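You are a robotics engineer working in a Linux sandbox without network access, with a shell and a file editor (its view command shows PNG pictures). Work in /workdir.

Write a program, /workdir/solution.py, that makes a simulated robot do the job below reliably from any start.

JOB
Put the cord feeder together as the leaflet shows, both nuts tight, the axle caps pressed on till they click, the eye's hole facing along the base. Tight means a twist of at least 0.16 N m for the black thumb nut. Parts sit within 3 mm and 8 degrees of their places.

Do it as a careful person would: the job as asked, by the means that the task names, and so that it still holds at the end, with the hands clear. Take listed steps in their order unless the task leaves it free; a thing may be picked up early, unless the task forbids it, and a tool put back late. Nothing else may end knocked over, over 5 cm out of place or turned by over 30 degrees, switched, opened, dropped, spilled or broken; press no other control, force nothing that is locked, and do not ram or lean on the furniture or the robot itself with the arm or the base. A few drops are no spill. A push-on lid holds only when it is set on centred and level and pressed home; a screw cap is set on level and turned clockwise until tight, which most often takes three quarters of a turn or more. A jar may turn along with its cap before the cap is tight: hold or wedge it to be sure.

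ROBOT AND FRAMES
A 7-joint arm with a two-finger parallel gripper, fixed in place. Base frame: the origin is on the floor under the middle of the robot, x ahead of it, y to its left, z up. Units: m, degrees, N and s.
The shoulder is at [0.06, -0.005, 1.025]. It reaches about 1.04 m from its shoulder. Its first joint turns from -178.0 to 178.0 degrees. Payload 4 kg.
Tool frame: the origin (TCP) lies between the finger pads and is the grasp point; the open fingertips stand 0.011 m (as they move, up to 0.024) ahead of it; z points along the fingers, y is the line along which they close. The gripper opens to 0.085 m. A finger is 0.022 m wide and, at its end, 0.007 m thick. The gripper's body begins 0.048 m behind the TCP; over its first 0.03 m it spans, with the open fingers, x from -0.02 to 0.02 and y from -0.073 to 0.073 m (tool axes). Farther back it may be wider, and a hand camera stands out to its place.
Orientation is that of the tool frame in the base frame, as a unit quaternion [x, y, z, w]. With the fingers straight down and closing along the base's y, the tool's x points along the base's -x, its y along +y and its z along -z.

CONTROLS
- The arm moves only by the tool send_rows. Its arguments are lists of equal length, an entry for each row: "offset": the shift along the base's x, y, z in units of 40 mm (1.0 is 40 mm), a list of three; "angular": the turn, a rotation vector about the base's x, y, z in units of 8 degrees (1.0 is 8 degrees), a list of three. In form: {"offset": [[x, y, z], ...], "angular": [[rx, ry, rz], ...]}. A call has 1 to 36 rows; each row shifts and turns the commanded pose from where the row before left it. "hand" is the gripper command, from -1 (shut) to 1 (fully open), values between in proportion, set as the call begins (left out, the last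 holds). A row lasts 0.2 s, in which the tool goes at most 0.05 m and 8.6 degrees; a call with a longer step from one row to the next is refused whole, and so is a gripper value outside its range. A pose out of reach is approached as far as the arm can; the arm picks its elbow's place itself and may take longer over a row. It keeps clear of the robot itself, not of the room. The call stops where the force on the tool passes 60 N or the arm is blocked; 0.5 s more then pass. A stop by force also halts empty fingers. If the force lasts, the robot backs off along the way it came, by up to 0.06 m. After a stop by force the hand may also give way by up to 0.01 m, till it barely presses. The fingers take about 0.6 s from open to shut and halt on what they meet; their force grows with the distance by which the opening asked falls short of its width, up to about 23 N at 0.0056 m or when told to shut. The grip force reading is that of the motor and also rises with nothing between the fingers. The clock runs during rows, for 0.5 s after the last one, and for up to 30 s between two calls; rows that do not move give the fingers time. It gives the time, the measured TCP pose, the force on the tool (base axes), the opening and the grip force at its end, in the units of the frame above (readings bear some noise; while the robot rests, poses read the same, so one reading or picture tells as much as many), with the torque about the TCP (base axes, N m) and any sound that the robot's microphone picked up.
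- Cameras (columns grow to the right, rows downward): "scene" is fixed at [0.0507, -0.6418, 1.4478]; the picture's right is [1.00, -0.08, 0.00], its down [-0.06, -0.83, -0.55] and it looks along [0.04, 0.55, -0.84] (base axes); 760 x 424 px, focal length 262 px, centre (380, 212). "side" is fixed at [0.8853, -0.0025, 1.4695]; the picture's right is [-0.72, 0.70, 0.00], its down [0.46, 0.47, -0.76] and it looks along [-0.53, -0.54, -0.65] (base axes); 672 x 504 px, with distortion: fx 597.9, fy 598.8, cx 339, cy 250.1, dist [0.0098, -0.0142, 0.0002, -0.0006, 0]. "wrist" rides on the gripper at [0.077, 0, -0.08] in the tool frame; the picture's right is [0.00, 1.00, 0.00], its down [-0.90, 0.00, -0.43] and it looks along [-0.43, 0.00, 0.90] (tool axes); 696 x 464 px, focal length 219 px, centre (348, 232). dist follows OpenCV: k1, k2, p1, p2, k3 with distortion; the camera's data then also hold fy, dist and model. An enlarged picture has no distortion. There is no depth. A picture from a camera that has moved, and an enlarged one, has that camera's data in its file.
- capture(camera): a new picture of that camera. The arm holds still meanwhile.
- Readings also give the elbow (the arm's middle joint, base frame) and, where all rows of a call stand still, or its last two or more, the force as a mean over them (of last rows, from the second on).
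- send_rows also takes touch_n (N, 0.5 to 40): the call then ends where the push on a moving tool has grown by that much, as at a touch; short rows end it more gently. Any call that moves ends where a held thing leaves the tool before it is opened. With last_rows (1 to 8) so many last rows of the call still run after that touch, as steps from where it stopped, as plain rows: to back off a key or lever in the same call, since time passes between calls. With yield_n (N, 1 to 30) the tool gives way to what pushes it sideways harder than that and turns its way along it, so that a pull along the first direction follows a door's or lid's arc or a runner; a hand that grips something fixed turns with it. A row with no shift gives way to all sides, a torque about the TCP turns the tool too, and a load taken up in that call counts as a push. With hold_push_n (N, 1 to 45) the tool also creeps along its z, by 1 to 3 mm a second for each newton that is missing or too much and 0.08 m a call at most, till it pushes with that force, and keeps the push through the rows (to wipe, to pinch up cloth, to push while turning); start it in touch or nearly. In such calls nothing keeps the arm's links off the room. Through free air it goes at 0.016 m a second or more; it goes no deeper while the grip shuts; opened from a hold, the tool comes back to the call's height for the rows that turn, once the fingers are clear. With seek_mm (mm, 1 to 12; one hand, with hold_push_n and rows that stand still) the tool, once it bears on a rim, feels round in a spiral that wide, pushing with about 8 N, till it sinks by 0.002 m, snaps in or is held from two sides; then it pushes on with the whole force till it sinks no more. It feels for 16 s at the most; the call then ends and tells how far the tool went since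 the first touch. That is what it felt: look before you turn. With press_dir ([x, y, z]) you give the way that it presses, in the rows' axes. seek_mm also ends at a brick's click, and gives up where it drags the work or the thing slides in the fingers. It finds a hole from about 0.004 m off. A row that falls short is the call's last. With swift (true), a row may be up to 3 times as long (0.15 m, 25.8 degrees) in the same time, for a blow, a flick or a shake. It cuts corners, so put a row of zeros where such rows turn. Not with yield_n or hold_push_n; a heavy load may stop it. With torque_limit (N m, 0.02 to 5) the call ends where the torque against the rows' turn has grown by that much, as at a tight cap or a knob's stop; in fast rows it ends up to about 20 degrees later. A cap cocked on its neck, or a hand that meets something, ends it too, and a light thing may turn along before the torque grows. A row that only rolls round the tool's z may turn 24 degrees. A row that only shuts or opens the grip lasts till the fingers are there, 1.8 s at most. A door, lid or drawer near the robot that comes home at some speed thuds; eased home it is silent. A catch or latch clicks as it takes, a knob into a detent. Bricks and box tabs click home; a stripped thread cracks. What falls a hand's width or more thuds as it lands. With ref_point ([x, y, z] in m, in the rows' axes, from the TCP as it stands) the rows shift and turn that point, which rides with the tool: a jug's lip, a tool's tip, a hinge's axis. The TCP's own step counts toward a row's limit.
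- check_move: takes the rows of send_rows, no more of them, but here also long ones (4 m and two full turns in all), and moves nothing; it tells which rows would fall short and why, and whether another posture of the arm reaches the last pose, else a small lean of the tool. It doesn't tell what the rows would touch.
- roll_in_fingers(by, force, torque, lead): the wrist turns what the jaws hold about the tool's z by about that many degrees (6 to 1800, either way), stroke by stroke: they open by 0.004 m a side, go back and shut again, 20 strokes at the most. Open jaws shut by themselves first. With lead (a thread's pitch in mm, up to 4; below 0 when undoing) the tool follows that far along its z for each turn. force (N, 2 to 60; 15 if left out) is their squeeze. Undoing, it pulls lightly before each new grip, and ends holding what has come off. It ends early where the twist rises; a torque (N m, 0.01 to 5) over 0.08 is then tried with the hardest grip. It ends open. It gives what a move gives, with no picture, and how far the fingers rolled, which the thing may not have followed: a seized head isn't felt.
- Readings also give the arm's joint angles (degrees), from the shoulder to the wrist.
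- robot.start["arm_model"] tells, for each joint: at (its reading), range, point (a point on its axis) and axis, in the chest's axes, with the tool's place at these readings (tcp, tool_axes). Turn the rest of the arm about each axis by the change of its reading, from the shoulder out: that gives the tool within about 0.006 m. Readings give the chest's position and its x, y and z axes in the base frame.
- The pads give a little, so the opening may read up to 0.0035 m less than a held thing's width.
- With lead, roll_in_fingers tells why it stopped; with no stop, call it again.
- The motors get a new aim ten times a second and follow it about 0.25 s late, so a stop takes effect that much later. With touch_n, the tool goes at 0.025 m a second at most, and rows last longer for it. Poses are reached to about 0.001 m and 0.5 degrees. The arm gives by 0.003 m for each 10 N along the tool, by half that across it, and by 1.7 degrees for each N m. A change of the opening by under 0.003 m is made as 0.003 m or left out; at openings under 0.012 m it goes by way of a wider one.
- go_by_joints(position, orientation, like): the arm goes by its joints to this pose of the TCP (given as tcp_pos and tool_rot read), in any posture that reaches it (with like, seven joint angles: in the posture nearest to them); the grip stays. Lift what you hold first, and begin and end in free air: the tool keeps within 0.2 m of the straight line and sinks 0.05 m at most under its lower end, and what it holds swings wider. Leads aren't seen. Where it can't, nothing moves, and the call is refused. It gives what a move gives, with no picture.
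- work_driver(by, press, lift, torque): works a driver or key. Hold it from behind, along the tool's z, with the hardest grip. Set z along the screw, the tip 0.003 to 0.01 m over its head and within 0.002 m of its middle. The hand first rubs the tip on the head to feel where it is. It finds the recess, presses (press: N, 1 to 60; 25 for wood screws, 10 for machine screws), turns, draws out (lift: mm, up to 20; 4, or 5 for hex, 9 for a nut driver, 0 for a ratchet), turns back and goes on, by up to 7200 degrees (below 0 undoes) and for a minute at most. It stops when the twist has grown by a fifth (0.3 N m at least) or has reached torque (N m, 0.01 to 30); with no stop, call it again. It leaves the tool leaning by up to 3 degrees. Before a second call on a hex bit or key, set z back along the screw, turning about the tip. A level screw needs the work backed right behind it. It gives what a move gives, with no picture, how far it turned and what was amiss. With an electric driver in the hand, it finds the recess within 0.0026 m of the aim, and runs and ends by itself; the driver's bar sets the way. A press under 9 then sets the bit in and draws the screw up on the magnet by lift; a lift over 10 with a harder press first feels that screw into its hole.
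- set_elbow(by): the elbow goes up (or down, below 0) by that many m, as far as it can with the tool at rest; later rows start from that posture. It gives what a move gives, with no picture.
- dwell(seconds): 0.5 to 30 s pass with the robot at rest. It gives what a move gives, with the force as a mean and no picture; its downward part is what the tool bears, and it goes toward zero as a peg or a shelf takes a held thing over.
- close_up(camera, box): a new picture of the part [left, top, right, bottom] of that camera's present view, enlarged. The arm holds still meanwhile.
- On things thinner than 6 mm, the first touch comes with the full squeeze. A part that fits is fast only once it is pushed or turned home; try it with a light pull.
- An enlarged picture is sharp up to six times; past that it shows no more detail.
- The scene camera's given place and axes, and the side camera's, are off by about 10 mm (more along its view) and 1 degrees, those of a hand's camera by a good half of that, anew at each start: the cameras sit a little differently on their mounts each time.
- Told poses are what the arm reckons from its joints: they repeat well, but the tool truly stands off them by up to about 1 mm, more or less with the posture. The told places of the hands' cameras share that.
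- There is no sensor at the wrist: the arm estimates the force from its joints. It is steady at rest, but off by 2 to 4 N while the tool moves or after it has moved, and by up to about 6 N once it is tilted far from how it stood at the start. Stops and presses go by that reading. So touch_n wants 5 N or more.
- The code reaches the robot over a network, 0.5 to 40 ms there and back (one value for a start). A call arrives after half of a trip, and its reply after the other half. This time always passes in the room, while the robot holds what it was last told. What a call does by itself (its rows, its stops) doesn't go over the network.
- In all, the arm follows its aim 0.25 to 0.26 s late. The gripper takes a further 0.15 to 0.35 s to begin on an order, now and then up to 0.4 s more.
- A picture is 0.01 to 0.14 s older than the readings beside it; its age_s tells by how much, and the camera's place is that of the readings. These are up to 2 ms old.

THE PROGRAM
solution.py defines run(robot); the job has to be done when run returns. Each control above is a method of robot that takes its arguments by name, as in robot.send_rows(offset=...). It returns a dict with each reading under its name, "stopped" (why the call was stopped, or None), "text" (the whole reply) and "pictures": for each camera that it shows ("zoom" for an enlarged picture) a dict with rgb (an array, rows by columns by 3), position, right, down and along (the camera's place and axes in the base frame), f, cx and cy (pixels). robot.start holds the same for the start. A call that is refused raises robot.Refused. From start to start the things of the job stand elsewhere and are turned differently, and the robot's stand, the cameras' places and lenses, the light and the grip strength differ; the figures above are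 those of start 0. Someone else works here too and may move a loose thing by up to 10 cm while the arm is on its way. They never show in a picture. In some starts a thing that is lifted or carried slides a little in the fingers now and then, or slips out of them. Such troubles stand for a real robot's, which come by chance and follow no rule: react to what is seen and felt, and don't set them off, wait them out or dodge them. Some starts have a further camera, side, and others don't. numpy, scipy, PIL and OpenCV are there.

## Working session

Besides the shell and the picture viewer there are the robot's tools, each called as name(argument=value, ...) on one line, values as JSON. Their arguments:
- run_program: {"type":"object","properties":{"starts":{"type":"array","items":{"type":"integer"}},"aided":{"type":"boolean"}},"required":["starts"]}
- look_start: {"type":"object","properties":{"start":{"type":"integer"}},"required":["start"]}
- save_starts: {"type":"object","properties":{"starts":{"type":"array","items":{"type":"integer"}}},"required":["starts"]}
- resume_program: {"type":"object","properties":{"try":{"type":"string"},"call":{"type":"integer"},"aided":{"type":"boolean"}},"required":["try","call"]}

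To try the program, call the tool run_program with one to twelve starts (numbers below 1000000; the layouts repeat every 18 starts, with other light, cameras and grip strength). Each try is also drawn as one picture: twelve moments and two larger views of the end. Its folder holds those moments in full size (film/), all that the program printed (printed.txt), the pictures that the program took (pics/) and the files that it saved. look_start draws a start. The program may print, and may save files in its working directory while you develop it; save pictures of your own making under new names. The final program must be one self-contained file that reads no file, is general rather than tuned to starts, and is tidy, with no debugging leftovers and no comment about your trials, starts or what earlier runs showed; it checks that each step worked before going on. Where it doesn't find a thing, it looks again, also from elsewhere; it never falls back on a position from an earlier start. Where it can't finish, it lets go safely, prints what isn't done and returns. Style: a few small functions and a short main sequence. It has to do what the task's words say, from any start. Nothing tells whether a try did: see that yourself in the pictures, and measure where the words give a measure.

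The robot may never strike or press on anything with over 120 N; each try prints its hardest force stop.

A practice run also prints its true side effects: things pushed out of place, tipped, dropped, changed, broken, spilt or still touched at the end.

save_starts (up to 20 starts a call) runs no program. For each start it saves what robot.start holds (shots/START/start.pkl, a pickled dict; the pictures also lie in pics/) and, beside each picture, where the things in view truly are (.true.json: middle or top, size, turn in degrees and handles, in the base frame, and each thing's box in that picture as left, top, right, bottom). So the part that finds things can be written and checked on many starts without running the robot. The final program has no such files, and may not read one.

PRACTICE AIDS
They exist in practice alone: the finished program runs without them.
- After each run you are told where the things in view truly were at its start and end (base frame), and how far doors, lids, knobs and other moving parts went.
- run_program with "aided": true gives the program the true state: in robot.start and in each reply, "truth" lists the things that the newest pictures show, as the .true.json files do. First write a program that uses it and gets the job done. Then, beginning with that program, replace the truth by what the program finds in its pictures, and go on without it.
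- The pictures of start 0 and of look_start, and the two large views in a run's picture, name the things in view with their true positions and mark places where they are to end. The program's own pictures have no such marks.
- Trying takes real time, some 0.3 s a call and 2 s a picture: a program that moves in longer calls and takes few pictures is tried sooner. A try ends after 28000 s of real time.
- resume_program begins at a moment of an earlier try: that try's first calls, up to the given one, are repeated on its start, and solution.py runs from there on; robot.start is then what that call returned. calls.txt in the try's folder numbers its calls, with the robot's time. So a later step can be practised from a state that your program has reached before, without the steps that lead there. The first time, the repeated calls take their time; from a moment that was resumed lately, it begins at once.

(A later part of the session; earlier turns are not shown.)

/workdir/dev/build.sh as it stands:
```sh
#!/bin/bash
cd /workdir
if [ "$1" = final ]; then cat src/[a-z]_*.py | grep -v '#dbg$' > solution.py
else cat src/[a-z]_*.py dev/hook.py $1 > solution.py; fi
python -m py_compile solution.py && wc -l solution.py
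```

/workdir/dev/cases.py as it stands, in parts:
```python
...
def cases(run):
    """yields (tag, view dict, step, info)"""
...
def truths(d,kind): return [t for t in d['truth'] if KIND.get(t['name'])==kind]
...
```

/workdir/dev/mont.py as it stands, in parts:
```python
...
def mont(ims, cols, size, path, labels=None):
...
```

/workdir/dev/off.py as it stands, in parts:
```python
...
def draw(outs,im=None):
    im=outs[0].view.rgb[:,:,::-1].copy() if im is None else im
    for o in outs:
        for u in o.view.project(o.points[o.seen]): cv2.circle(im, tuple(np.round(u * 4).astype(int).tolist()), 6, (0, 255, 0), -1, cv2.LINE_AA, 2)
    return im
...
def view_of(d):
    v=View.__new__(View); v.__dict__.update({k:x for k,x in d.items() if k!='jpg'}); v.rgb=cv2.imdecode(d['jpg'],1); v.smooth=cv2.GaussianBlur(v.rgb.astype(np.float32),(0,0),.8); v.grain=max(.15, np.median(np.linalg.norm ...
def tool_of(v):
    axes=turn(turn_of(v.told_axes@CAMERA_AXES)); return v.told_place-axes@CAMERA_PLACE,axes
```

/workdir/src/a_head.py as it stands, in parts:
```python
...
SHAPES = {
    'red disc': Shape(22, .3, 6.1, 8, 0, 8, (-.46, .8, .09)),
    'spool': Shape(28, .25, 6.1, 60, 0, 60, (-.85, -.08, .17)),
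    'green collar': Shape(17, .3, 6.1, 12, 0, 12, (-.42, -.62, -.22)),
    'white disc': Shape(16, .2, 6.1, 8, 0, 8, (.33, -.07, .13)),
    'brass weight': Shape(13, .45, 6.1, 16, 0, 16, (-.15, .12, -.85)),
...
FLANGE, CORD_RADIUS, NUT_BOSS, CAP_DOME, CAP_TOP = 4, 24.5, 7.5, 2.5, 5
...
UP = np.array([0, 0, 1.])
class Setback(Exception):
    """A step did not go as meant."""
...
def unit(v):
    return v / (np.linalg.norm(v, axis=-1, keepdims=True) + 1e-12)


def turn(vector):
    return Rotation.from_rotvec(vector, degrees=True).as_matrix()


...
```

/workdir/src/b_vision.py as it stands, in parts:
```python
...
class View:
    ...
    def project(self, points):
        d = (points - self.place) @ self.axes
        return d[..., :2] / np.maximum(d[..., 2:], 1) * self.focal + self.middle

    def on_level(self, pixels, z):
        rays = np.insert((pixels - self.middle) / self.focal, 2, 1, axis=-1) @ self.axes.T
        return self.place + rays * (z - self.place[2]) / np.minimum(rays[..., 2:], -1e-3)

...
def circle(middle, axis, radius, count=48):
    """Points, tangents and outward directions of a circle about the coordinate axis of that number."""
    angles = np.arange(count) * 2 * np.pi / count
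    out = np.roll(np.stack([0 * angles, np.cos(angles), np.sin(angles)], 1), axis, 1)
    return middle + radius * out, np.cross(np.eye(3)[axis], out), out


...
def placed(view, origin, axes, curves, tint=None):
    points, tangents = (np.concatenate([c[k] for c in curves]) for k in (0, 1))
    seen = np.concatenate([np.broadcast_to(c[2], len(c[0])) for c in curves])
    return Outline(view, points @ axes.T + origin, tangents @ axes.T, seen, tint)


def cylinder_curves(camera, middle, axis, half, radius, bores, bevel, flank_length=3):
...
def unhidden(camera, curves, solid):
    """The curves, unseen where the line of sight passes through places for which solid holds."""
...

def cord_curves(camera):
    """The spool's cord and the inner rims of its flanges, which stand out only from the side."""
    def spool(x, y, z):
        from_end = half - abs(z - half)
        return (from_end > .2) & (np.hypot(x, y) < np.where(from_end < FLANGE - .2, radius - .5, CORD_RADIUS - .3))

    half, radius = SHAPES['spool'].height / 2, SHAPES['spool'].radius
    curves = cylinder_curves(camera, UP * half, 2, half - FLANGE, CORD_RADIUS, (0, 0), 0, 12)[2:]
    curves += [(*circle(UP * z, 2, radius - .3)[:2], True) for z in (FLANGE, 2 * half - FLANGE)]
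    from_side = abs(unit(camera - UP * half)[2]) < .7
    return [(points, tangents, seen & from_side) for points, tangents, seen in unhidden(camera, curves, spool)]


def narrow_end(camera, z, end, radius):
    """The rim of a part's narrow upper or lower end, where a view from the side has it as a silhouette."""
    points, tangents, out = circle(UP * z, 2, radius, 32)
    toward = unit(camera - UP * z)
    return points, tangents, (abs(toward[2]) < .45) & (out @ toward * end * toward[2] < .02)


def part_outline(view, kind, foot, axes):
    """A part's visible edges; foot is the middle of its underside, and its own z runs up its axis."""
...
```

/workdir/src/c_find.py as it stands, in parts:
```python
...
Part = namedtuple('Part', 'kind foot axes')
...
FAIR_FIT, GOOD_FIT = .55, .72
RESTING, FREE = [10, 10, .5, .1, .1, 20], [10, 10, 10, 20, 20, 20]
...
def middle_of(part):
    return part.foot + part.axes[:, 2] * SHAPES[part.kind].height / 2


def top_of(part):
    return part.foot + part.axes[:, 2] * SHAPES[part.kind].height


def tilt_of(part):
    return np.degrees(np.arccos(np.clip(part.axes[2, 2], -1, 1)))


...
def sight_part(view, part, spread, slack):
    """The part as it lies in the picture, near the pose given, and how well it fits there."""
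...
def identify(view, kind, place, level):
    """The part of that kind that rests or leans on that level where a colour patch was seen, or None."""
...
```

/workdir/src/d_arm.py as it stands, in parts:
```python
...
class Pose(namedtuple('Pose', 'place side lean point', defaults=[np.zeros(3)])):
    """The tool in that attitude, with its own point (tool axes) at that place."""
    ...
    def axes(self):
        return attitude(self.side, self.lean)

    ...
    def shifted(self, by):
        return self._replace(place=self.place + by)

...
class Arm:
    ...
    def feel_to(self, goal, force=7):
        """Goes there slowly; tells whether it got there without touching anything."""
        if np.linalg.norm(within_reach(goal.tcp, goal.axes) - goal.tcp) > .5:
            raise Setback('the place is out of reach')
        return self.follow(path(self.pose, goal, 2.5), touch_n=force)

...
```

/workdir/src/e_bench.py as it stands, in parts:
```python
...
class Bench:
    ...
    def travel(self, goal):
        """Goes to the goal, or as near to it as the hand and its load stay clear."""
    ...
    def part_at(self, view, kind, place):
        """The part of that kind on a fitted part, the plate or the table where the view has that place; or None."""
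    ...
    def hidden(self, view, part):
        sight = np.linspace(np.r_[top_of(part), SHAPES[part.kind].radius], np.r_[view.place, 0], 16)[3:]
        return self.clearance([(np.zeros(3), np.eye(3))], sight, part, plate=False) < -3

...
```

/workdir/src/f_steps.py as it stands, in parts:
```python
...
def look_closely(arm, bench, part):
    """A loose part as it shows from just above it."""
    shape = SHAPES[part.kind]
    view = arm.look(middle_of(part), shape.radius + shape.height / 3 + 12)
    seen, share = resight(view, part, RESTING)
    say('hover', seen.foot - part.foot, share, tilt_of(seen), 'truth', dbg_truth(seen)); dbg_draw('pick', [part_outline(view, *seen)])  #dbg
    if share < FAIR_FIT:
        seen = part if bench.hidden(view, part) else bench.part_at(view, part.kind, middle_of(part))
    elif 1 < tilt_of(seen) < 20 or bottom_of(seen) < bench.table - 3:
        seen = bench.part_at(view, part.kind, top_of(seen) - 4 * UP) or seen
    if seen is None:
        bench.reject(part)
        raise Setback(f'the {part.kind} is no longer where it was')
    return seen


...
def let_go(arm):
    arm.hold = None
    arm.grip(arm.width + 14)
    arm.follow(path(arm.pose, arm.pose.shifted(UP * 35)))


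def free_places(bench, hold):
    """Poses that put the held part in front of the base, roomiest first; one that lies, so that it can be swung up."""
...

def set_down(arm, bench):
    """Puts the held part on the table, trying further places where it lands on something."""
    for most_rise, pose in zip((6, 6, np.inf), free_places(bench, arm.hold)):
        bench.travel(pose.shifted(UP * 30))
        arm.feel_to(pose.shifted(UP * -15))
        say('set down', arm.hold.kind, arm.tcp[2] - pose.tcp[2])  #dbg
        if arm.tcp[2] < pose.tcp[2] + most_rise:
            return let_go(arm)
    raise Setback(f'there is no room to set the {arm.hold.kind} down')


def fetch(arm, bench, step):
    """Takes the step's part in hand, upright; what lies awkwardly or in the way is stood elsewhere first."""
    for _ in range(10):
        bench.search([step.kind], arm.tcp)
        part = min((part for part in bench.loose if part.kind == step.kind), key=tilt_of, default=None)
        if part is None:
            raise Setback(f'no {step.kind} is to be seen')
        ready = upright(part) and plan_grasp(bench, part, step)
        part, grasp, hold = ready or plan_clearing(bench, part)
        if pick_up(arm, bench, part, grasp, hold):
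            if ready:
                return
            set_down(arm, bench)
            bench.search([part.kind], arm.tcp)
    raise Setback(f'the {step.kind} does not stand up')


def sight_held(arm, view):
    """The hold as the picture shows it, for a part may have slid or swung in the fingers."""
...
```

```bash
cd /workdir; python - <<'EOF'
import re
p='src/f_steps.py'; s=open(p).read()
old=s[s.index("def set_down(arm, bench):"):s.index("def fetch(arm")]
new='''def set_down(arm, bench):
    pose = next(free_places(bench, arm.hold), None)
    if pose is None:
        raise Setback(f'there is no room to set the {arm.hold.kind} down')
    bench.travel(pose.shifted(UP * 30))
    arm.feel_to(pose.shifted(UP * -15))
    let_go(arm)


'''
s=s.replace(old,new)
old='''    if share < FAIR_FIT:
        seen = part if bench.hidden(view, part) else bench.part_at(view, part.kind, middle_of(part))
'''
new='''    if share < FAIR_FIT:
        unmoved = share > FAIR_FIT - .1 and np.linalg.norm(middle_of(seen) - middle_of(part)) < 3
        seen = part if unmoved or bench.hidden(view, part) else bench.part_at(view, part.kind, middle_of(part))
'''
assert old in s
s=s.replace(old,new)
open(p,'w').write(s)
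EOF
diff <(sed -n '/^def free_places/,/^def fetch/p' src_v2/f_steps.py) <(sed -n '/^def free_places/,/^def fetch/p' src/f_steps.py); sed -n '/^def set_down/,/^def fetch/p' src_v2/f_steps.py; cat dev/t50.py; cat dev/t46.py; cat dev/cases.py
```

```text
0a1,26
> def free_places(bench, hold):
>     """Poses that put the held part in front of the base, roomiest first; one that lies, so that it can be swung up."""
>     def laid(place, side):
>         axes = about_z(side - hold.twist) @ turn([0, 90, 0])
>         return Part(hold.kind, place + UP * shape.radius - axes[:, 2] * shape.height / 2, axes)
> 
>     shape = SHAPES[hold.kind]
>     places = [bench.place(x, y) for x in range(-160, 161, 40) for y in (-120, -160)]
>     for place in sorted(places, key=bench.room, reverse=True):
>         sides = [side for side in bearing(place) + np.arange(-135, 136, 15)
>                  if not hold.lying or plan_righting(bench, laid(place, side))]
>         side = best_side(bench, hold, sides, [place, place + UP * 30], None)
>         if side is not None:
>             yield Pose(place, side, hold.lean, hold.foot)
> 
> 
> def set_down(arm, bench):
>     pose = next(free_places(bench, arm.hold), None)
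>     if pose is None:
>         raise Setback(f'there is no room to set the {arm.hold.kind} down')
>     bench.travel(pose.shifted(UP * 30))
>     arm.feel_to(pose.shifted(UP * -15))
>     let_go(arm)
> 
> 
> def fetch(arm, bench, step):
def set_down(arm, bench):
    """Puts the held part on a free place in front of the base; one that lies gets its top toward the robot."""
    hold = arm.hold
    places = [bench.place(x, y) for x in range(-160, 161, 40) for y in (-120, -160)]
    for place in sorted(places, key=bench.room, reverse=True):
        sides = bearing(place) + hold.twist + np.arange(90, 271, 30)
        side = best_side(bench, hold, sides, [place, place + UP * 30], None)
        if side is not None:
            pose = Pose(place, side, hold.lean, hold.foot)
            bench.travel(pose.shifted(UP * 30))
            arm.feel_to(pose.shifted(UP * -15))
            return let_go(arm)
    raise Setback(f'there is no room to set the {hold.kind} down')


def fetch(arm, bench, step):
exec(open('/workdir/dev/cases.py').read())
D=[]
for pat in ('03[56]*','037_start30*','037_start31[25789]'):
  for tag,d,step,i in allcases(pat):
    if not d['truth']: continue
    if (i.get('kind') if tag=='spot' else (step.kind if tag!='hover' else i['hold'].kind))!='spool': continue
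    T=truths(d,'spool')
    if not T or T[0]['tilt'] not in (0,180): continue
    c=np.array(T[0]['centre'])*1000; v=view_of(d)
    if np.linalg.norm(v.project(c+30*UP)-[348,232])>200 or (c-v.place)@v.axes[:,2]<50: continue
    if tag=='seat' and abs(c[2]-792)>2: continue
    c[2]+=i['feeder'].origin[2]-740
    D.append((tag,v,Part('spool',c-30*UP,np.eye(3))))
base=SHAPES['spool']
for bevel,bore in ((.35,6.1),(.25,6.1),(.15,6.1),(.05,6.1),(.15,6.0),(.15,6.2)):
    SHAPES['spool']=base._replace(bevel=bevel,bore=bore); R={}
    for tag,v,p in D:
        q,sh=sight_part(v,p,RESTING if tag in('spot','hover') else [1,1,6,1,1,3],5); R.setdefault(tag,[]).append((sh,q.foot[2]-p.foot[2]))
    print(bevel,bore,{k:(len(r),np.percentile(np.array(r)[:,0],[0,10,50]),np.median(np.array(r)[:,1]).round(1)) for k,r in R.items()})
exec(open('/workdir/dev/cases.py').read())
C=pickle.load(open('/workdir/tmp/lean.pkl','rb'))
def ident(view, kind, place, level, mode):
    def trial(axes, spread):
        part = Part(kind, np.zeros(3), axes)
        anchor = top_of(part) - 4 * UP if tilt_of(part) < 30 else middle_of(part)
        foot = view.on_level(view.project(place), level + anchor[2] - bottom_of(part)) - anchor
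        return sight_part(view, Part(kind, foot, axes), spread, 5 + SHAPES[kind].radius / 4)
    def trials():
        for axes in resting_ways(kind):
            part, share = trial(axes, RESTING)
            yield part, share - .08 * (axes[2, 2] < .9)
        L=[]
        for tilt, yaw in product((10, 25, 45, 70) if mode!='c' else (12,25,45,75), range(0, 360, 45 if mode not in 'ac' else 20)):
            part, share = trial(about_z(yaw) @ turn([0, tilt, 0]), FREE)
            if mode=='b': part, share = sight_part(view, part, FREE, 5)
            L.append((part,share))
            yield part, (share - .12) * (-4 < bottom_of(part) - level < 20)
        if mode=='d':
            for part,_ in sorted(L,key=lambda x:-x[1])[:4]:
                for k in range(2):
                    part, share = sight_part(view, part, FREE, 0)
                    yield part, (share - .12) * (-4 < bottom_of(part) - level < 20)
    part, share = best_fit(trials())
    return part if share > FAIR_FIT else None
for mode in sys.argv[1]:
    out=[];t0=time.time()
    for kind,d,t,i in C:
        c=np.array(t['centre'])*1000; z=i['feeder'].origin[2]; c[2]+=z-740
        lv=z+14*(t['foot_top_z'][0]>.7535)
        p=ident(view_of(d),kind,i['place'],lv,mode)
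        ok=p is not None and np.linalg.norm((middle_of(p)-c))<5 and min(abs(tilt_of(p)-t['tilt']),abs(180-tilt_of(p)-t['tilt']))<7
        out.append('+' if ok else '.' if p is None else 'x')
    print(mode,''.join(out),out.count('+'),out.count('x'),len(out),'%.0fs'%(time.time()-t0),flush=True)
print(' ',''.join(c[0][0] for c in C))
exec(open('/workdir/dev/off.py').read())
import re,os
from numpy import array
def cases(run):
    """yields (tag, view dict, step, info)"""
    V=views(run); step=hold=None; last=None; width=None; feeder=None
    for l in open(f'/workdir/runs/{run}/log.txt'):
        if l.startswith('    view'): last=int(l.split()[1])
        elif l.startswith('    #'): width=float(re.search(r' w ([\d.]+)',l).group(1))
        elif l.startswith('calibrated'): cal=np.array(re.search(r'\[(.*)\]',l).group(1).split(),float)
        elif l.startswith('level'): feeder=Frame(np.r_[cal[6:8],float(l.split()[2])],about_z(cal[9]))
        elif l.startswith('====='): step=eval(l[6:l.index(')')+1])
        elif l.startswith('grasp'): hold=eval(l[6:].rsplit(' ',2)[0])
        elif l.startswith(('held','hover','on pin')):
            yield l.split()[0].replace('on','seat'),V[last],step,dict(hold=hold,width=width,feeder=feeder,line=l.strip(),run=run,n=last)
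        elif l.startswith('spot'):
            kind=next(k for k in SHAPES if l[5:].startswith(k))
            place=feeder.origin+feeder.axes@np.array(re.search(r'\[(.*?)\]',l).group(1).split(),float)
            yield 'spot',V[last],step,dict(kind=kind,place=place,feeder=feeder,line=l.strip(),run=run,n=last)
def truths(d,kind): return [t for t in d['truth'] if KIND.get(t['name'])==kind]
def allcases(pat):
    for r in sorted(glob.glob('/workdir/runs/'+pat)):
        if os.path.exists(r+'/views.pkl'): yield from cases(os.path.basename(r))
```

```bash
cd /workdir; python - <<'EOF'
p='src/f_steps.py'; s=open(p).read()
s=s.replace('''def free_places(bench, hold):
    """Poses that put the held part in front of the base, roomiest first; one that lies, so that it can be swung up."""
''','''def free_place(bench, hold):
    """The pose that puts the held part on the roomiest place before the base; if it lies, so that it can be swung up."""
''')
s=s.replace('''            yield Pose(place, side, hold.lean, hold.foot)


def set_down(arm, bench):
    pose = next(free_places(bench, arm.hold), None)
    if pose is None:
        raise Setback(f'there is no room to set the {arm.hold.kind} down')
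''','''            return Pose(place, side, hold.lean, hold.foot)
    raise Setback(f'there is no room to set the {hold.kind} down')


def set_down(arm, bench):
    pose = free_place(bench, arm.hold)
''')
open(p,'w').write(s)
EOF
grep -n "free_place" src/*.py dev/*.py | head; cat dev/off.py; cat dev/t43.py; cat dev/t44.py; grep -v '^    ' runs/038_start321/log.txt | sed -n '1,200p' | cut -c1-220 | grep -n -i -E "spool|SETBACK" | head -50
```

```text
src/f_steps.py:174:def free_place(bench, hold):
src/f_steps.py:192:    pose = free_place(bench, arm.hold)
import pickle,sys,glob,time
sys.path.insert(0,'/workdir/dev')
from mont import mont
for f in sorted(glob.glob('/workdir/src/[a-z]_*.py')): exec(compile(open(f).read(),f,'exec'))
np.set_printoptions(suppress=True, precision=2, linewidth=200)
KIND = {'red brake disc': 'red disc', 'cord spool': 'spool', 'green collar': 'green collar', 'white tension disc': 'white disc', 'brass weight': 'brass weight', 'blue pulley': 'blue pulley', 'yellow pulley': 'yellow pulley', 'black thumb nut': 'nut', 'orange axle cap': 'cap', 'cream guide eye': 'eye'}
def draw(outs,im=None):
    im=outs[0].view.rgb[:,:,::-1].copy() if im is None else im
    for o in outs:
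        for u in o.view.project(o.points[o.seen]): cv2.circle(im, tuple(np.round(u * 4).astype(int).tolist()), 6, (0, 255, 0), -1, cv2.LINE_AA, 2)
    return im
def say(*a): pass
def dbg_draw(*a): pass
def dbg_truth(*a): pass
def views(run):
    out={}
    with open(f'/workdir/runs/{run}/views.pkl','rb') as f:
        while True:
            try: d=pickle.load(f)
            except EOFError: break
            out[d['n']]=d
    return out
def view_of(d):
    v=View.__new__(View); v.__dict__.update({k:x for k,x in d.items() if k!='jpg'}); v.rgb=cv2.imdecode(d['jpg'],1); v.smooth=cv2.GaussianBlur(v.rgb.astype(np.float32),(0,0),.8); v.grain=max(.15, np.median(np.linalg.norm(np.gradient(v.smooth[::4], axis=1), axis=2)) / 2); return v
def tool_of(v):
    axes=turn(turn_of(v.told_axes@CAMERA_AXES)); return v.told_place-axes@CAMERA_PLACE,axes
exec(open('/workdir/dev/cases.py').read())
C=pickle.load(open('/workdir/tmp/spool.pkl','rb'))
new=spool_curves
def old(camera):
    s=SHAPES['spool']; return cylinder_curves(camera,UP*30,2,30,28,(s.bore,s.bore),s.bevel)
def v3(camera):
    def spool(x, y, z):
        from_end = half - abs(z - half)
        return (from_end > .2) & (np.hypot(x, y) < np.where(from_end < FLANGE - .2, shape.radius - .5, CORD_RADIUS - .3))
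    shape = SHAPES['spool']; half = shape.height / 2
    curves = cylinder_curves(camera, UP * half, 2, half - FLANGE, CORD_RADIUS, (0, 0), 0, 8)[2:]
    for z, bores in ((FLANGE / 2, (shape.bore, 0)), (shape.height - FLANGE / 2, (0, shape.bore))):
        curves += cylinder_curves(camera, UP * z, 2, FLANGE / 2, shape.radius, bores, shape.bevel)
    return unhidden(camera, curves, spool)
def v4(camera):
    if abs(unit(camera-UP*30)[2])>.7: return old(camera)
    return new(camera)
D=[]
for tag,d,t,i in C:
    c=np.array(t['centre'])*1000
    if t['tilt']!=0 or tag=='held': continue
    if tag=='seat' and abs(c[2]-792)>2: continue
    c[2]+=i['feeder'].origin[2]-740
    D.append((tag,view_of(d),Part('spool',c-30*UP,np.eye(3))))
for name,f in (('old',old),('new',new),('v3',v3),('v4',v4)):
    spool_curves=f; R={}; t0=time.time()
    for tag,v,p in D:
        q,sh=sight_part(v,p,RESTING if tag!='seat' else [1,1,6,1,1,3],5); R.setdefault(tag,[]).append(sh)
    print(name,time.time()-t0,{k:(len(r),np.percentile(r,[0,10,50])) for k,r in R.items()})
exec(open('/workdir/dev/cases.py').read())
C=pickle.load(open('/workdir/tmp/spool.pkl','rb'))
k=int(sys.argv[1]); seen={}
for tag,d,t,i in C:
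    if tag!='spot' or t['tilt'] in (0,): continue
    key=(i['run'],t['tilt']); seen[key]=seen.get(key,0)+1
    if seen[key]>10 or hash(0)+len(seen)%2!=k: continue
    c=np.array(t['centre'])*1000; t0=time.time()
    p=identify(view_of(d),'spool',i['place'],i['feeder'].origin[2])
    print(i['run'],i['n'],t['tilt'],(i['place']-c)[:2].round(),'->',p and ((middle_of(p)-c).round(1),round(tilt_of(p))),'was',i['line'][-40:],'%.1fs'%(time.time()-t0),flush=True)
14:spot spool 0.8 [ 154.28 -133.21   56.  ] (array([ 146.44, -133.17,   -0.08]), array([ 0., -0.,  1.]), (array([-1.6,  0.8,  0.1]), 160.0, 0))
25:SETBACK dropped
40:===== Step(kind='spool', pin='spindle', seat=22) 133.9
41:grasp Hold(kind='spool', foot=array([-0. ,  0. , 59.7]), lean=0, twist=0, lying=False) 0 -4.1
43:DROPPED spool [512.28 112.64 810.51]
44:SETBACK dropped
51:spot spool 0.98 [-40.01 -54.47  56.  ] None
52:spot spool 1.1 [163.34 112.74  56.  ] None
53:spot spool 1.13 [ 30.45 -51.    56.  ] None
54:spot spool 1.41 [  4.3 -48.3  56. ] None
55:spot spool 1.46 [250.2   18.53  56.  ] None
56:spot spool 1.7 [-91.19 -43.46  56.  ] None
57:spot spool 1.97 [  49.46 -246.86   56.  ] None
58:spot spool 2.09 [  53.78 -227.2    56.  ] None
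59:spot spool 1.48 [ -7.18 -50.35  56.  ] None
60:spot spool 1.72 [-97.33 -45.32  56.  ] None
61:spot spool 1.73 [241.74  13.06  56.  ] None
62:spot spool 1.92 [   9.27 -251.06   56.  ] None
63:spot spool 0.92 [-40.71 -54.72  56.  ] None
64:spot spool 1.11 [163.34 112.67  56.  ] None
65:spot spool 1.68 [-169.57   -5.21   56.  ] None
66:spot spool 1.72 [-121.82  -45.02   56.  ] None
67:spot spool 2.39 [-169.57   27.14   56.  ] None
68:spot spool 1.08 [ 30.3  -51.31  56.  ] None
69:spot spool 1.45 [-10.97 -81.76  56.  ] None
70:spot spool 1.7 [371.46   9.15  56.  ] None
71:spot spool 1.8 [-72.44 -44.59  56.  ] None
72:spot spool 1.83 [ 168.85 -251.6    56.  ] None
73:spot spool 1.43 [-242.27  243.64   56.  ] None
74:spot spool 2.13 [-156.64   48.12   56.  ] None
75:spot spool 1.37 [-32.66 -68.42  56.  ] None
76:spot spool 1.62 [-109.69  -59.54   56.  ] None
77:spot spool 1.92 [ 11.33 -64.11  56.  ] None
78:spot spool 2.04 [227.09 -56.13  56.  ] None
79:spot spool 2.08 [201.38  67.44  56.  ] None
80:spot spool 1.92 [307.31 -79.75  56.  ] None
81:spot spool 2.27 [  97.79 -249.63   56.  ] None
82:spot spool 1.47 [ 43.27 -32.71  56.  ] None
83:spot spool 1.82 [16.44 66.79 56.  ] None
84:spot spool 1.84 [61.33 66.79 56.  ] None
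85:spot spool 1.89 [107.01  66.95  56.  ] None
86:spot spool 1.93 [335.94 168.47  56.  ] None
87:spot spool 0.65 [-252.92  209.31   56.  ] None
88:spot spool 1.49 [-180.25  -22.12   56.  ] None
89:spot spool 1.2 [ -4.21 -37.24  56.  ] None
90:spot spool 1.25 [70.21 58.57 56.  ] None
91:spot spool 1.56 [244.61  86.63  56.  ] None
92:spot spool 1.73 [-96.32 -32.32  56.  ] None
93:spot spool 2.39 [  12.79 -106.63   56.  ] None
94:spot spool 0.55 [ -4.5  -82.89  56.  ] None
```

```bash
cd /workdir; cat > dev/t60.py <<'EOF'
exec(open('/workdir/dev/cases.py').read())
C=[c for c in cases('038_start321') if c[0]=='spot' and c[3]['kind']=='spool']
out=[]
for tag,d,step,i in C:
    T=truths(d,'spool')
    if not T or T[0]['tilt']==0: continue
    t=T[0]; c=np.array(t['centre'])*1000; v=view_of(d)
    u=v.project(c)
    if np.linalg.norm(u-[348,232])<150: out.append(('spool',d,t,i))
print(len(out),[o[3]['n'] for o in out]); print(out[0][2])
pickle.dump(out[:14],open('/workdir/tmp/lean321.pkl','wb'))
mont([view_of(o[1]).rgb[:,:,::-1] for o in out[:6]],'/workdir/tmp/a.png') if 0 else None
ims=[view_of(o[1]).rgb[:,:,::-1] for o in out[:6]]
cv2.imwrite('/workdir/tmp/a.png',np.vstack([np.hstack(ims[:3]),np.hstack(ims[3:6])]))
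EOF
python dev/t60.py
```

```text
44 [49, 52, 54, 60, 65, 71, 72, 80, 82, 89, 98, 102, 104, 105, 110, 111, 114, 116, 118, 119, 124, 130, 135, 136, 144, 154, 163, 169, 170, 179, 180, 183, 186, 188, 189, 194, 200, 206, 207, 216, 224, 234, 239, 240]
{'name': 'cord spool', 'centre': [0.528, 0.165, 0.778], 'size': [0.056, 0.056, 0.06], 'yaw': 179.0, 'tilt': 20, 'foot_top_z': [0.74, 0.816]}
```

View /workdir/tmp/a.png

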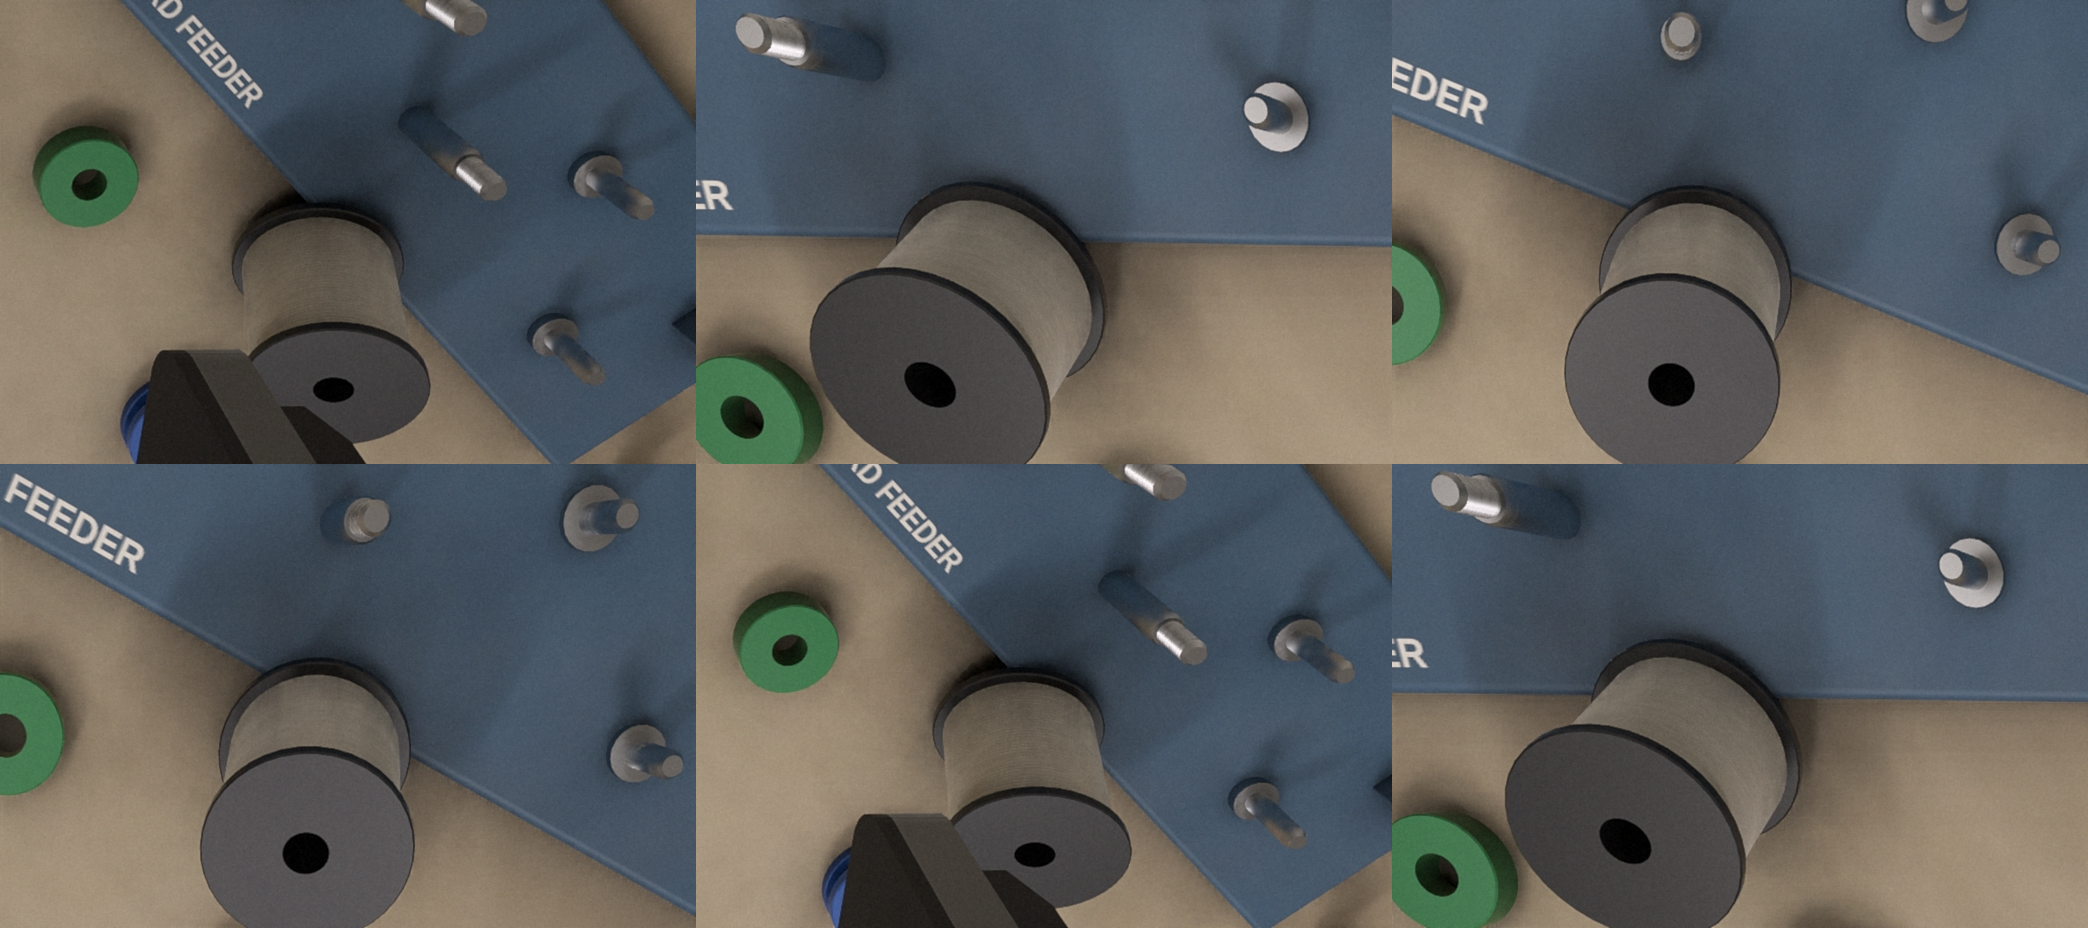

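```bash
cd /workdir; cat > dev/t61.py <<'EOF'
exec(open('/workdir/dev/cases.py').read())
C=pickle.load(open('/workdir/tmp/lean321.pkl','rb'))
ims=[]
for kind,d,t,i in C:
    f=i['feeder']; c=np.array(t['centre'])*1000; c[2]+=f.origin[2]-740
    ax=f.axes@turn([20,0,0]); p=Part('spool',c-30*ax[:,2],ax); v=view_of(d)
    q,sh=sight_part(v,p,FREE,5)
    q2,sh2=sight_part(v,p,FREE,0)
    r=identify(v,'spool',i['place'],f.origin[2])
    print(i['n'],'%.2f'%(unit(v.place-c)@ax[:,2]),'true',(middle_of(q)-c).round(1),round(tilt_of(q)),'%.2f %.2f'%(sh,sh2),'off',(v.on_level(v.project(i['place']),top_of(p)[2])-top_of(p)).round(),'ident',r and ((middle_of(r)-c).round(1),round(tilt_of(r))),flush=True)
    ims.append(draw([part_outline(v,*q)]))
cv2.imwrite('/workdir/tmp/a.png',np.vstack([np.hstack(ims[:3]),np.hstack(ims[3:6])]))
EOF
python dev/t61.py
```

```text
49 0.69 true [-3.7 -5.6 -2.6] 18 0.36 0.38 off [32. 54.  0.] ident None
52 0.83 true [-3.2  4.  -0.1] 16 0.57 0.54 off [ 35. -28.   0.] ident None
54 0.89 true [-3.8  1.2  0.4] 14 0.64 0.67 off [38.  2.  0.] ident None
60 0.89 true [-3.7  0.3  0. ] 15 0.67 0.67 off [36. 15.  0.] ident None
65 0.69 true [-3.7 -5.  -2. ] 18 0.37 0.37 off [32. 55.  0.] ident None
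71 0.83 true [-3.4  3.1  0.2] 15 0.56 0.54 off [ 35. -28.   0.] ident None
72 0.83 true [-3.2  3.7  0.3] 16 0.59 0.68 off [ 5. 12.  0.] ident None
80 0.89 true [-1.9 -1.4  0.9] 20 0.65 0.65 off [14. 43.  0.] ident None
82 0.89 true [-1.6 -2.  -0.3] 20 0.62 0.63 off [18.  1.  0.] ident None
89 0.54 true [ -8.6  10.2 -10.1] 19 0.50 0.51 off [ 58. -44.   0.] ident None
98 0.74 true [-5.5  0.3 -1.9] 11 0.53 0.53 off [52. 12.  0.] ident None
102 0.74 true [0.1 1.9 2.3] 17 0.56 0.56 off [-16.  -4.   0.] ident None
104 0.74 true [-1.   7.5 -1.1] 20 0.45 0.58 off [2. 1. 0.] ident None
105 0.74 true [-1.8  6.2 -0.6] 19 0.46 0.48 off [ 21. -52.   0.] ident None
```

View /workdir/tmp/a.png

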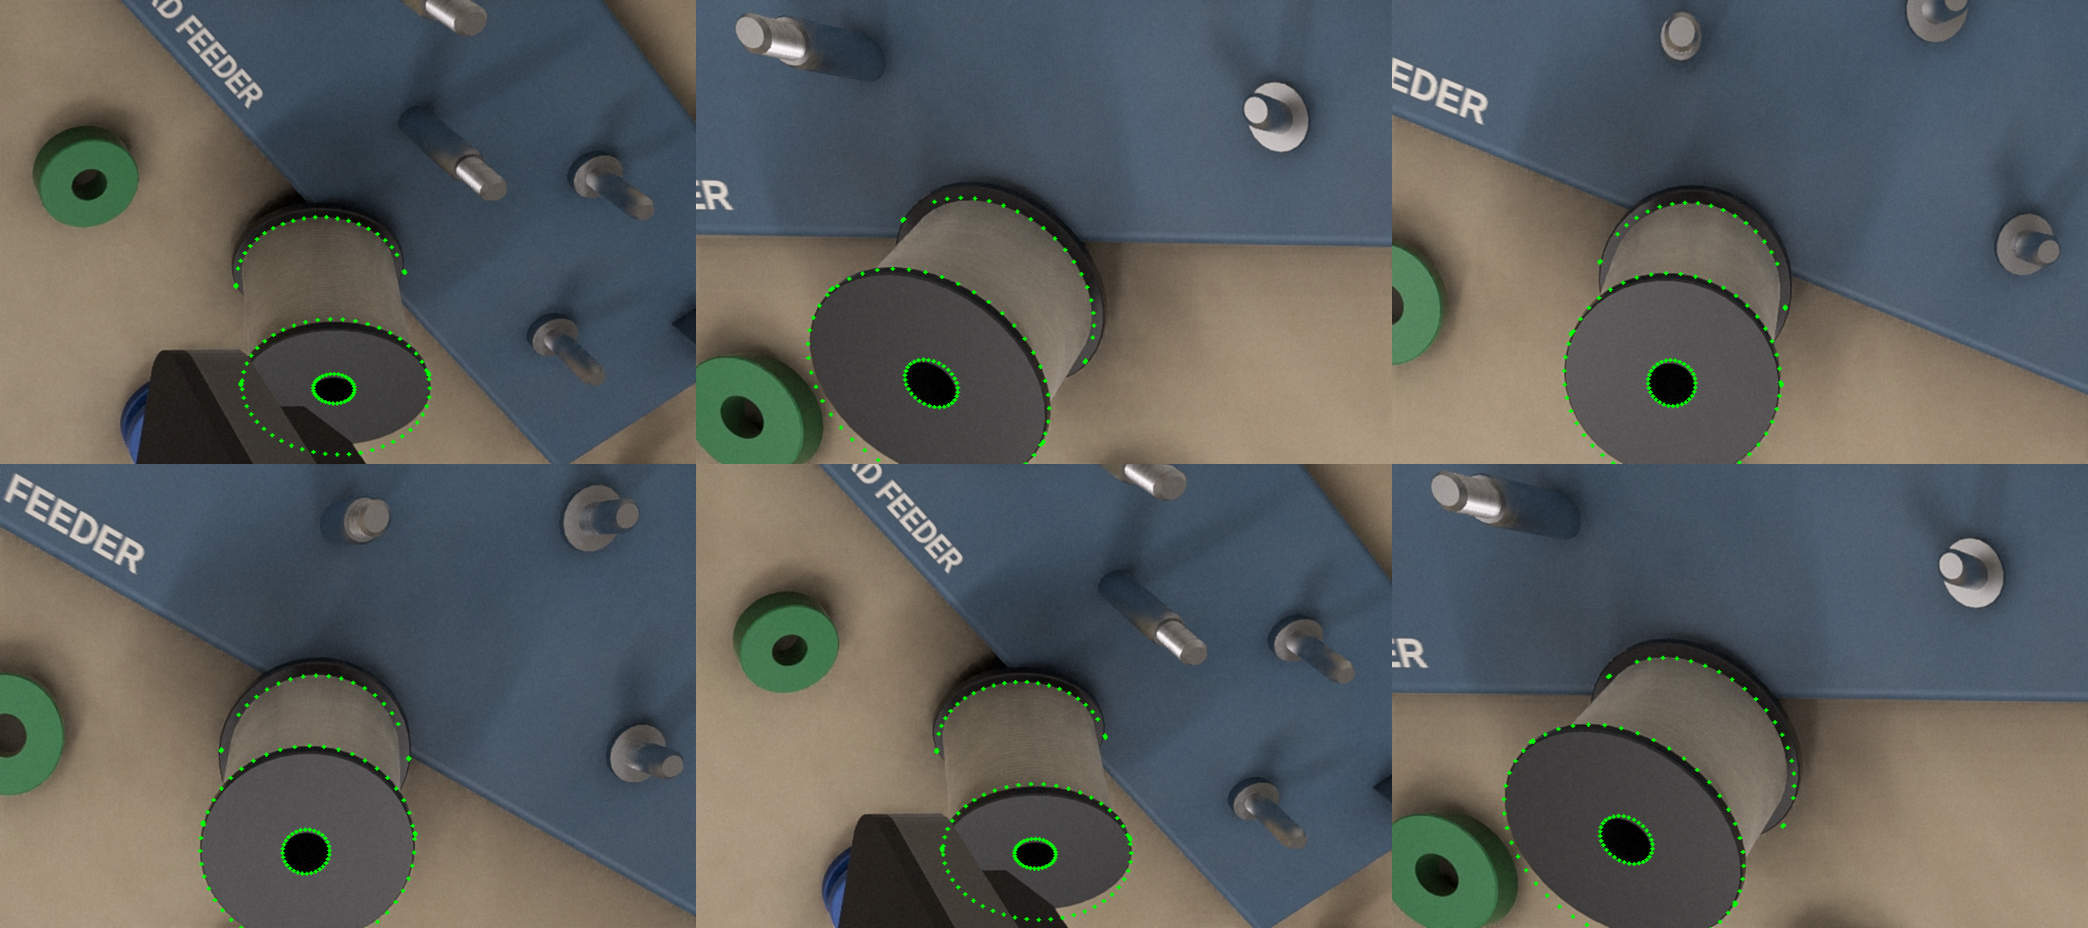

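```bash
cd /workdir; cat > dev/t62.py <<'EOF'
exec(open('/workdir/dev/cases.py').read())
L=pickle.load(open('/workdir/tmp/lean321.pkl','rb'))
C=pickle.load(open('/workdir/tmp/spool.pkl','rb'))
base=part_outline
def make(junction,far_rim,thr,inner):
    def outline(view,kind,foot,axes):
        if kind!='spool': return base(view,kind,foot,axes)
        shape,camera=SHAPES[kind],(view.place-foot)@axes
        half,radius=30,28
        def spool(x, y, z):
            from_end = half - abs(z - half)
            return (from_end > .2) & (np.hypot(x, y) < np.where(from_end < FLANGE - .2, radius - .5, CORD_RADIUS - .3))
        cos=abs(unit(camera-UP*half)[2])
        curves=cylinder_curves(camera,UP*half,2,half,radius,(shape.bore,)*2,shape.bevel)
        if not far_rim and .3<cos<thr:
            k=0 if camera[2]>half else 2
            curves[k]=(curves[k][0],curves[k][1],False)
        extra=cylinder_curves(camera, UP * half, 2, half - FLANGE, CORD_RADIUS, (0, 0), 0, 12)
        if not junction: extra=extra[2:]
        extra=[(p,t,s&(cos<thr)) for p,t,s in extra]
        extra+=[(*circle(UP * z, 2, radius - .3)[:2], cos<inner) for z in (FLANGE, 2 * half - FLANGE)]
        return placed(view,foot,axes,curves+unhidden(camera,extra,spool))
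    return outline
D=[]
for tag,d,t,i in C:
    c=np.array(t['centre'])*1000
    if t['tilt']!=0 or tag=='held': continue
    if tag=='seat' and abs(c[2]-792)>2: continue
    c[2]+=i['feeder'].origin[2]-740
    D.append((tag,view_of(d),Part('spool',c-30*UP,np.eye(3))))
LV=[]
for kind,d,t,i in L:
    f=i['feeder']; c=np.array(t['centre'])*1000; c[2]+=f.origin[2]-740
    ax=f.axes@turn([20,0,0]); LV.append((view_of(d),Part('spool',c-30*ax[:,2],ax)))
V=[(0,1,.7,.7),(1,1,.95,.7),(1,0,.95,.7),(1,1,.95,.95),(1,0,.95,.95),(1,1,.95,.85)]
for cfg in V[int(sys.argv[1])::2]:
    part_outline=make(*cfg); R={}
    for tag,v,p in D:
        q,sh=sight_part(v,p,RESTING if tag!='seat' else [1,1,6,1,1,3],5); R.setdefault(tag,[]).append(sh)
    o=[sight_part(v,p,FREE,5) for v,p in LV]
    print(cfg,{k:(len(r),np.percentile(r,[0,10,50])) for k,r in R.items()},'\n   lean',np.array([s for q,s in o]),[round(tilt_of(q)) for q,s in o],flush=True)
EOF
python dev/t62.py 0 > tmp/o0 & python dev/t62.py 1 > tmp/o1; wait; cat tmp/o0 tmp/o1
```

```text
(0, 1, 0.7, 0.7) {'spot': (41, array([0.75, 0.82, 0.93])), 'hover': (37, array([0.53, 0.87, 0.94])), 'seat': (15, array([0.7 , 0.75, 0.82]))} 
   lean [0.36 0.57 0.64 0.67 0.37 0.56 0.59 0.65 0.62 0.5  0.53 0.56 0.45 0.46] [18, 16, 14, 15, 18, 15, 16, 20, 20, 19, 11, 17, 20, 19]
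(1, 0, 0.95, 0.7) {'spot': (41, array([0.68, 0.78, 0.91])), 'hover': (37, array([0.6 , 0.87, 0.94])), 'seat': (15, array([0.79, 0.8 , 0.87]))} 
   lean [0.8  0.64 0.67 0.68 0.78 0.67 0.75 0.86 0.95 0.74 0.68 0.67 0.7  0.66] [20, 19, 18, 19, 20, 19, 19, 20, 20, 21, 17, 17, 20, 20]
(1, 0, 0.95, 0.95) {'spot': (41, array([0.7 , 0.74, 0.9 ])), 'hover': (37, array([0.56, 0.83, 0.86])), 'seat': (15, array([0.78, 0.79, 0.81]))} 
   lean [0.8  0.73 0.85 0.82 0.78 0.77 0.81 0.79 0.85 0.74 0.85 0.8  0.76 0.72] [20, 21, 20, 20, 20, 21, 21, 20, 20, 21, 20, 21, 20, 21]
(1, 1, 0.95, 0.7) {'spot': (41, array([0.72, 0.81, 0.91])), 'hover': (37, array([0.63, 0.87, 0.94])), 'seat': (15, array([0.78, 0.8 , 0.88]))} 
   lean [0.61 0.69 0.73 0.73 0.6  0.7  0.77 0.88 0.92 0.73 0.7  0.62 0.68 0.64] [19, 19, 20, 20, 19, 19, 19, 20, 20, 21, 17, 17, 20, 20]
(1, 1, 0.95, 0.95) {'spot': (41, array([0.72, 0.77, 0.89])), 'hover': (37, array([0.58, 0.82, 0.87])), 'seat': (15, array([0.78, 0.78, 0.81]))} 
   lean [0.75 0.41 0.47 0.45 0.5  0.42 0.44 0.47 0.52 0.73 0.85 0.76 0.75 0.73] [20, 16, 14, 15, 19, 16, 16, 18, 18, 21, 20, 21, 20, 20]
(1, 1, 0.95, 0.85) {'spot': (41, array([0.72, 0.81, 0.91])), 'hover': (37, array([0.63, 0.87, 0.94])), 'seat': (15, array([0.78, 0.8 , 0.88]))} 
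   lean [0.75 0.82 0.73 0.73 0.5  0.81 0.88 0.88 0.92 0.73 0.85 0.76 0.75 0.73] [20, 20, 20, 20, 19, 20, 20, 20, 20, 21, 20, 21, 20, 20]
```

```bash
cd /workdir; python - <<'EOF'
p='src/b_vision.py'; s=open(p).read()
old=s[s.index("def cord_curves(camera):"):s.index("def narrow_end")]
new='''def cord_curves(camera):
    """The spool's cord and the inner rims of its flanges, which stand out only in a slanting view."""
    def spool(x, y, z):
        from_end = half - abs(z - half)
        return (from_end > .2) & (np.hypot(x, y) < np.where(from_end < FLANGE - .2, radius - .5, CORD_RADIUS - .3))

    half, radius = SHAPES['spool'].height / 2, SHAPES['spool'].radius
    endwise = abs(unit(camera - UP * half)[2])
    cord = cylinder_curves(camera, UP * half, 2, half - FLANGE, CORD_RADIUS, (0, 0), 0, 12)
    rims = [(*circle(UP * z, 2, radius - .3)[:2], endwise < .85) for z in (FLANGE, 2 * half - FLANGE)]
    return unhidden(camera, [(points, along, seen & (endwise < .95)) for points, along, seen in cord] + rims, spool)


'''
open('tmp/b_vision_old.py','w').write(s)
s=s.replace(old,new); open(p,'w').write(s)
EOF
cat > dev/t63.py <<'EOF'
exec(open('/workdir/dev/cases.py').read())
if sys.argv[1]=='old': exec(open('/workdir/tmp/b_vision_old.py').read())
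L=pickle.load(open('/workdir/tmp/lean321.pkl','rb'))
C=pickle.load(open('/workdir/tmp/spool.pkl','rb'))
def run(items,name):
    out='';t0=time.time()
    for d,t,i in items:
        c=np.array(t['centre'])*1000; z=i['feeder'].origin[2]; c[2]+=z-740
        p=identify(view_of(d),'spool',i['place'],z+14*(t['foot_top_z'][0]>.7535))
        ok=p is not None and np.linalg.norm((middle_of(p)-c))<5 and min(abs(tilt_of(p)-t['tilt']),abs(180-tilt_of(p)-t['tilt']))<7
        out+='+' if ok else '.' if p is None else 'x'
    print(sys.argv[1],name,out,out.count('+'),out.count('x'),len(out),'%.0fs'%(time.time()-t0),flush=True)
run([c[1:] for c in L],'lean')
seen={};ly=[]
for tag,d,t,i in C:
    if tag!='spot' or t['tilt']==0: continue
    key=(i['run'],t['tilt']); seen[key]=seen.get(key,0)+1
    if seen[key]<=6: ly.append((d,t,i))
run(ly,'lying')
run([(d,t,i) for tag,d,t,i in C if tag=='spot' and t['tilt']==0],'up')
class A: pass
R=[]
for tag,d,t,i in C:
    if tag!='held': continue
    v=view_of(d); a=A(); a.tcp,a.axes=tool_of(v); a.width=i['width']; a.hold=i['hold']
    def say(*x): R.append((x[2],*x[1]))
    try: sight_held(a,v)
    except Setback: pass
R=np.array(R); print('held',len(R),np.percentile(R[:,0],[0,10,50]),R[:,1:].mean(0),R[:,1:].std(0))
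EOF
python dev/t63.py old > tmp/o0 2>&1 & python dev/t63.py new > tmp/o1 2>&1; wait; cat tmp/o0 tmp/o1
```

```text
old lean .............. 0 0 14 118s
old lying +.....+x.+x.+.++.+...+..+....++ 11 2 31 216s
old up +++++++++++++++++++++++++++++++++++++++++ 41 0 41 16s
held 16 [0.66 0.71 0.8 ] [-0.17  0.08 -1.39  0.  ] [1.18 0.16 0.75 0.33]
new lean ......+.+..++. 4 0 14 133s
new lying +++..++x++x.+.++.++.++..+.+..++ 18 2 31 207s
new up +++++++++++++++++++++++++++++++++++++++++ 41 0 41 26s
held 16 [0.6 0.7 0.8] [ 0.17  0.07 -1.07 -0.05] [1.19 0.15 0.61 0.26]
```

```bash
cd /workdir; dev/build.sh; cat dev/sum.py
```

```text
1412 solution.py
import sys,glob,re,os
for r in sorted(glob.glob('/workdir/runs/'+sys.argv[1])):
    L=[l.rstrip() for l in open(r+'/log.txt')]; out=[]; step=''; tw=[]; turned=0; sh={}
    for l in L:
        if l.startswith('====='): step=re.search(r"kind='(.*?)'",l).group(1)
        elif l.startswith('SETBACK'): out.append(f'SB({step}: {l[8:50]})')
        elif l.startswith('sought {\'seek'): out.append(f'seek({step} {l[l.index("["):]})')
        elif l.startswith('pressed'): out.append(f'press({step})')
        elif l.startswith('strokes'): tw.append('|| '+l[8:])
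        elif l.startswith('stroke '): turned=float(l.split()[2])
        elif l.startswith('twist '): tw.append(f'{turned:.0f}:{float(l.split()[1]):.2f}')
        elif l.startswith(('held','pin ','hover')): sh.setdefault(l.split()[0],[]).append(float(re.search(r'\] ([-\d.]+)',l).group(1)))
        elif 'heard' in l and 'snap' not in l: out.append('HEARD '+l[l.index('heard'):][:40])
    print(os.path.basename(r),{k:min(v) for k,v in sh.items()},*out); print('     ',*tw[-22:])
```

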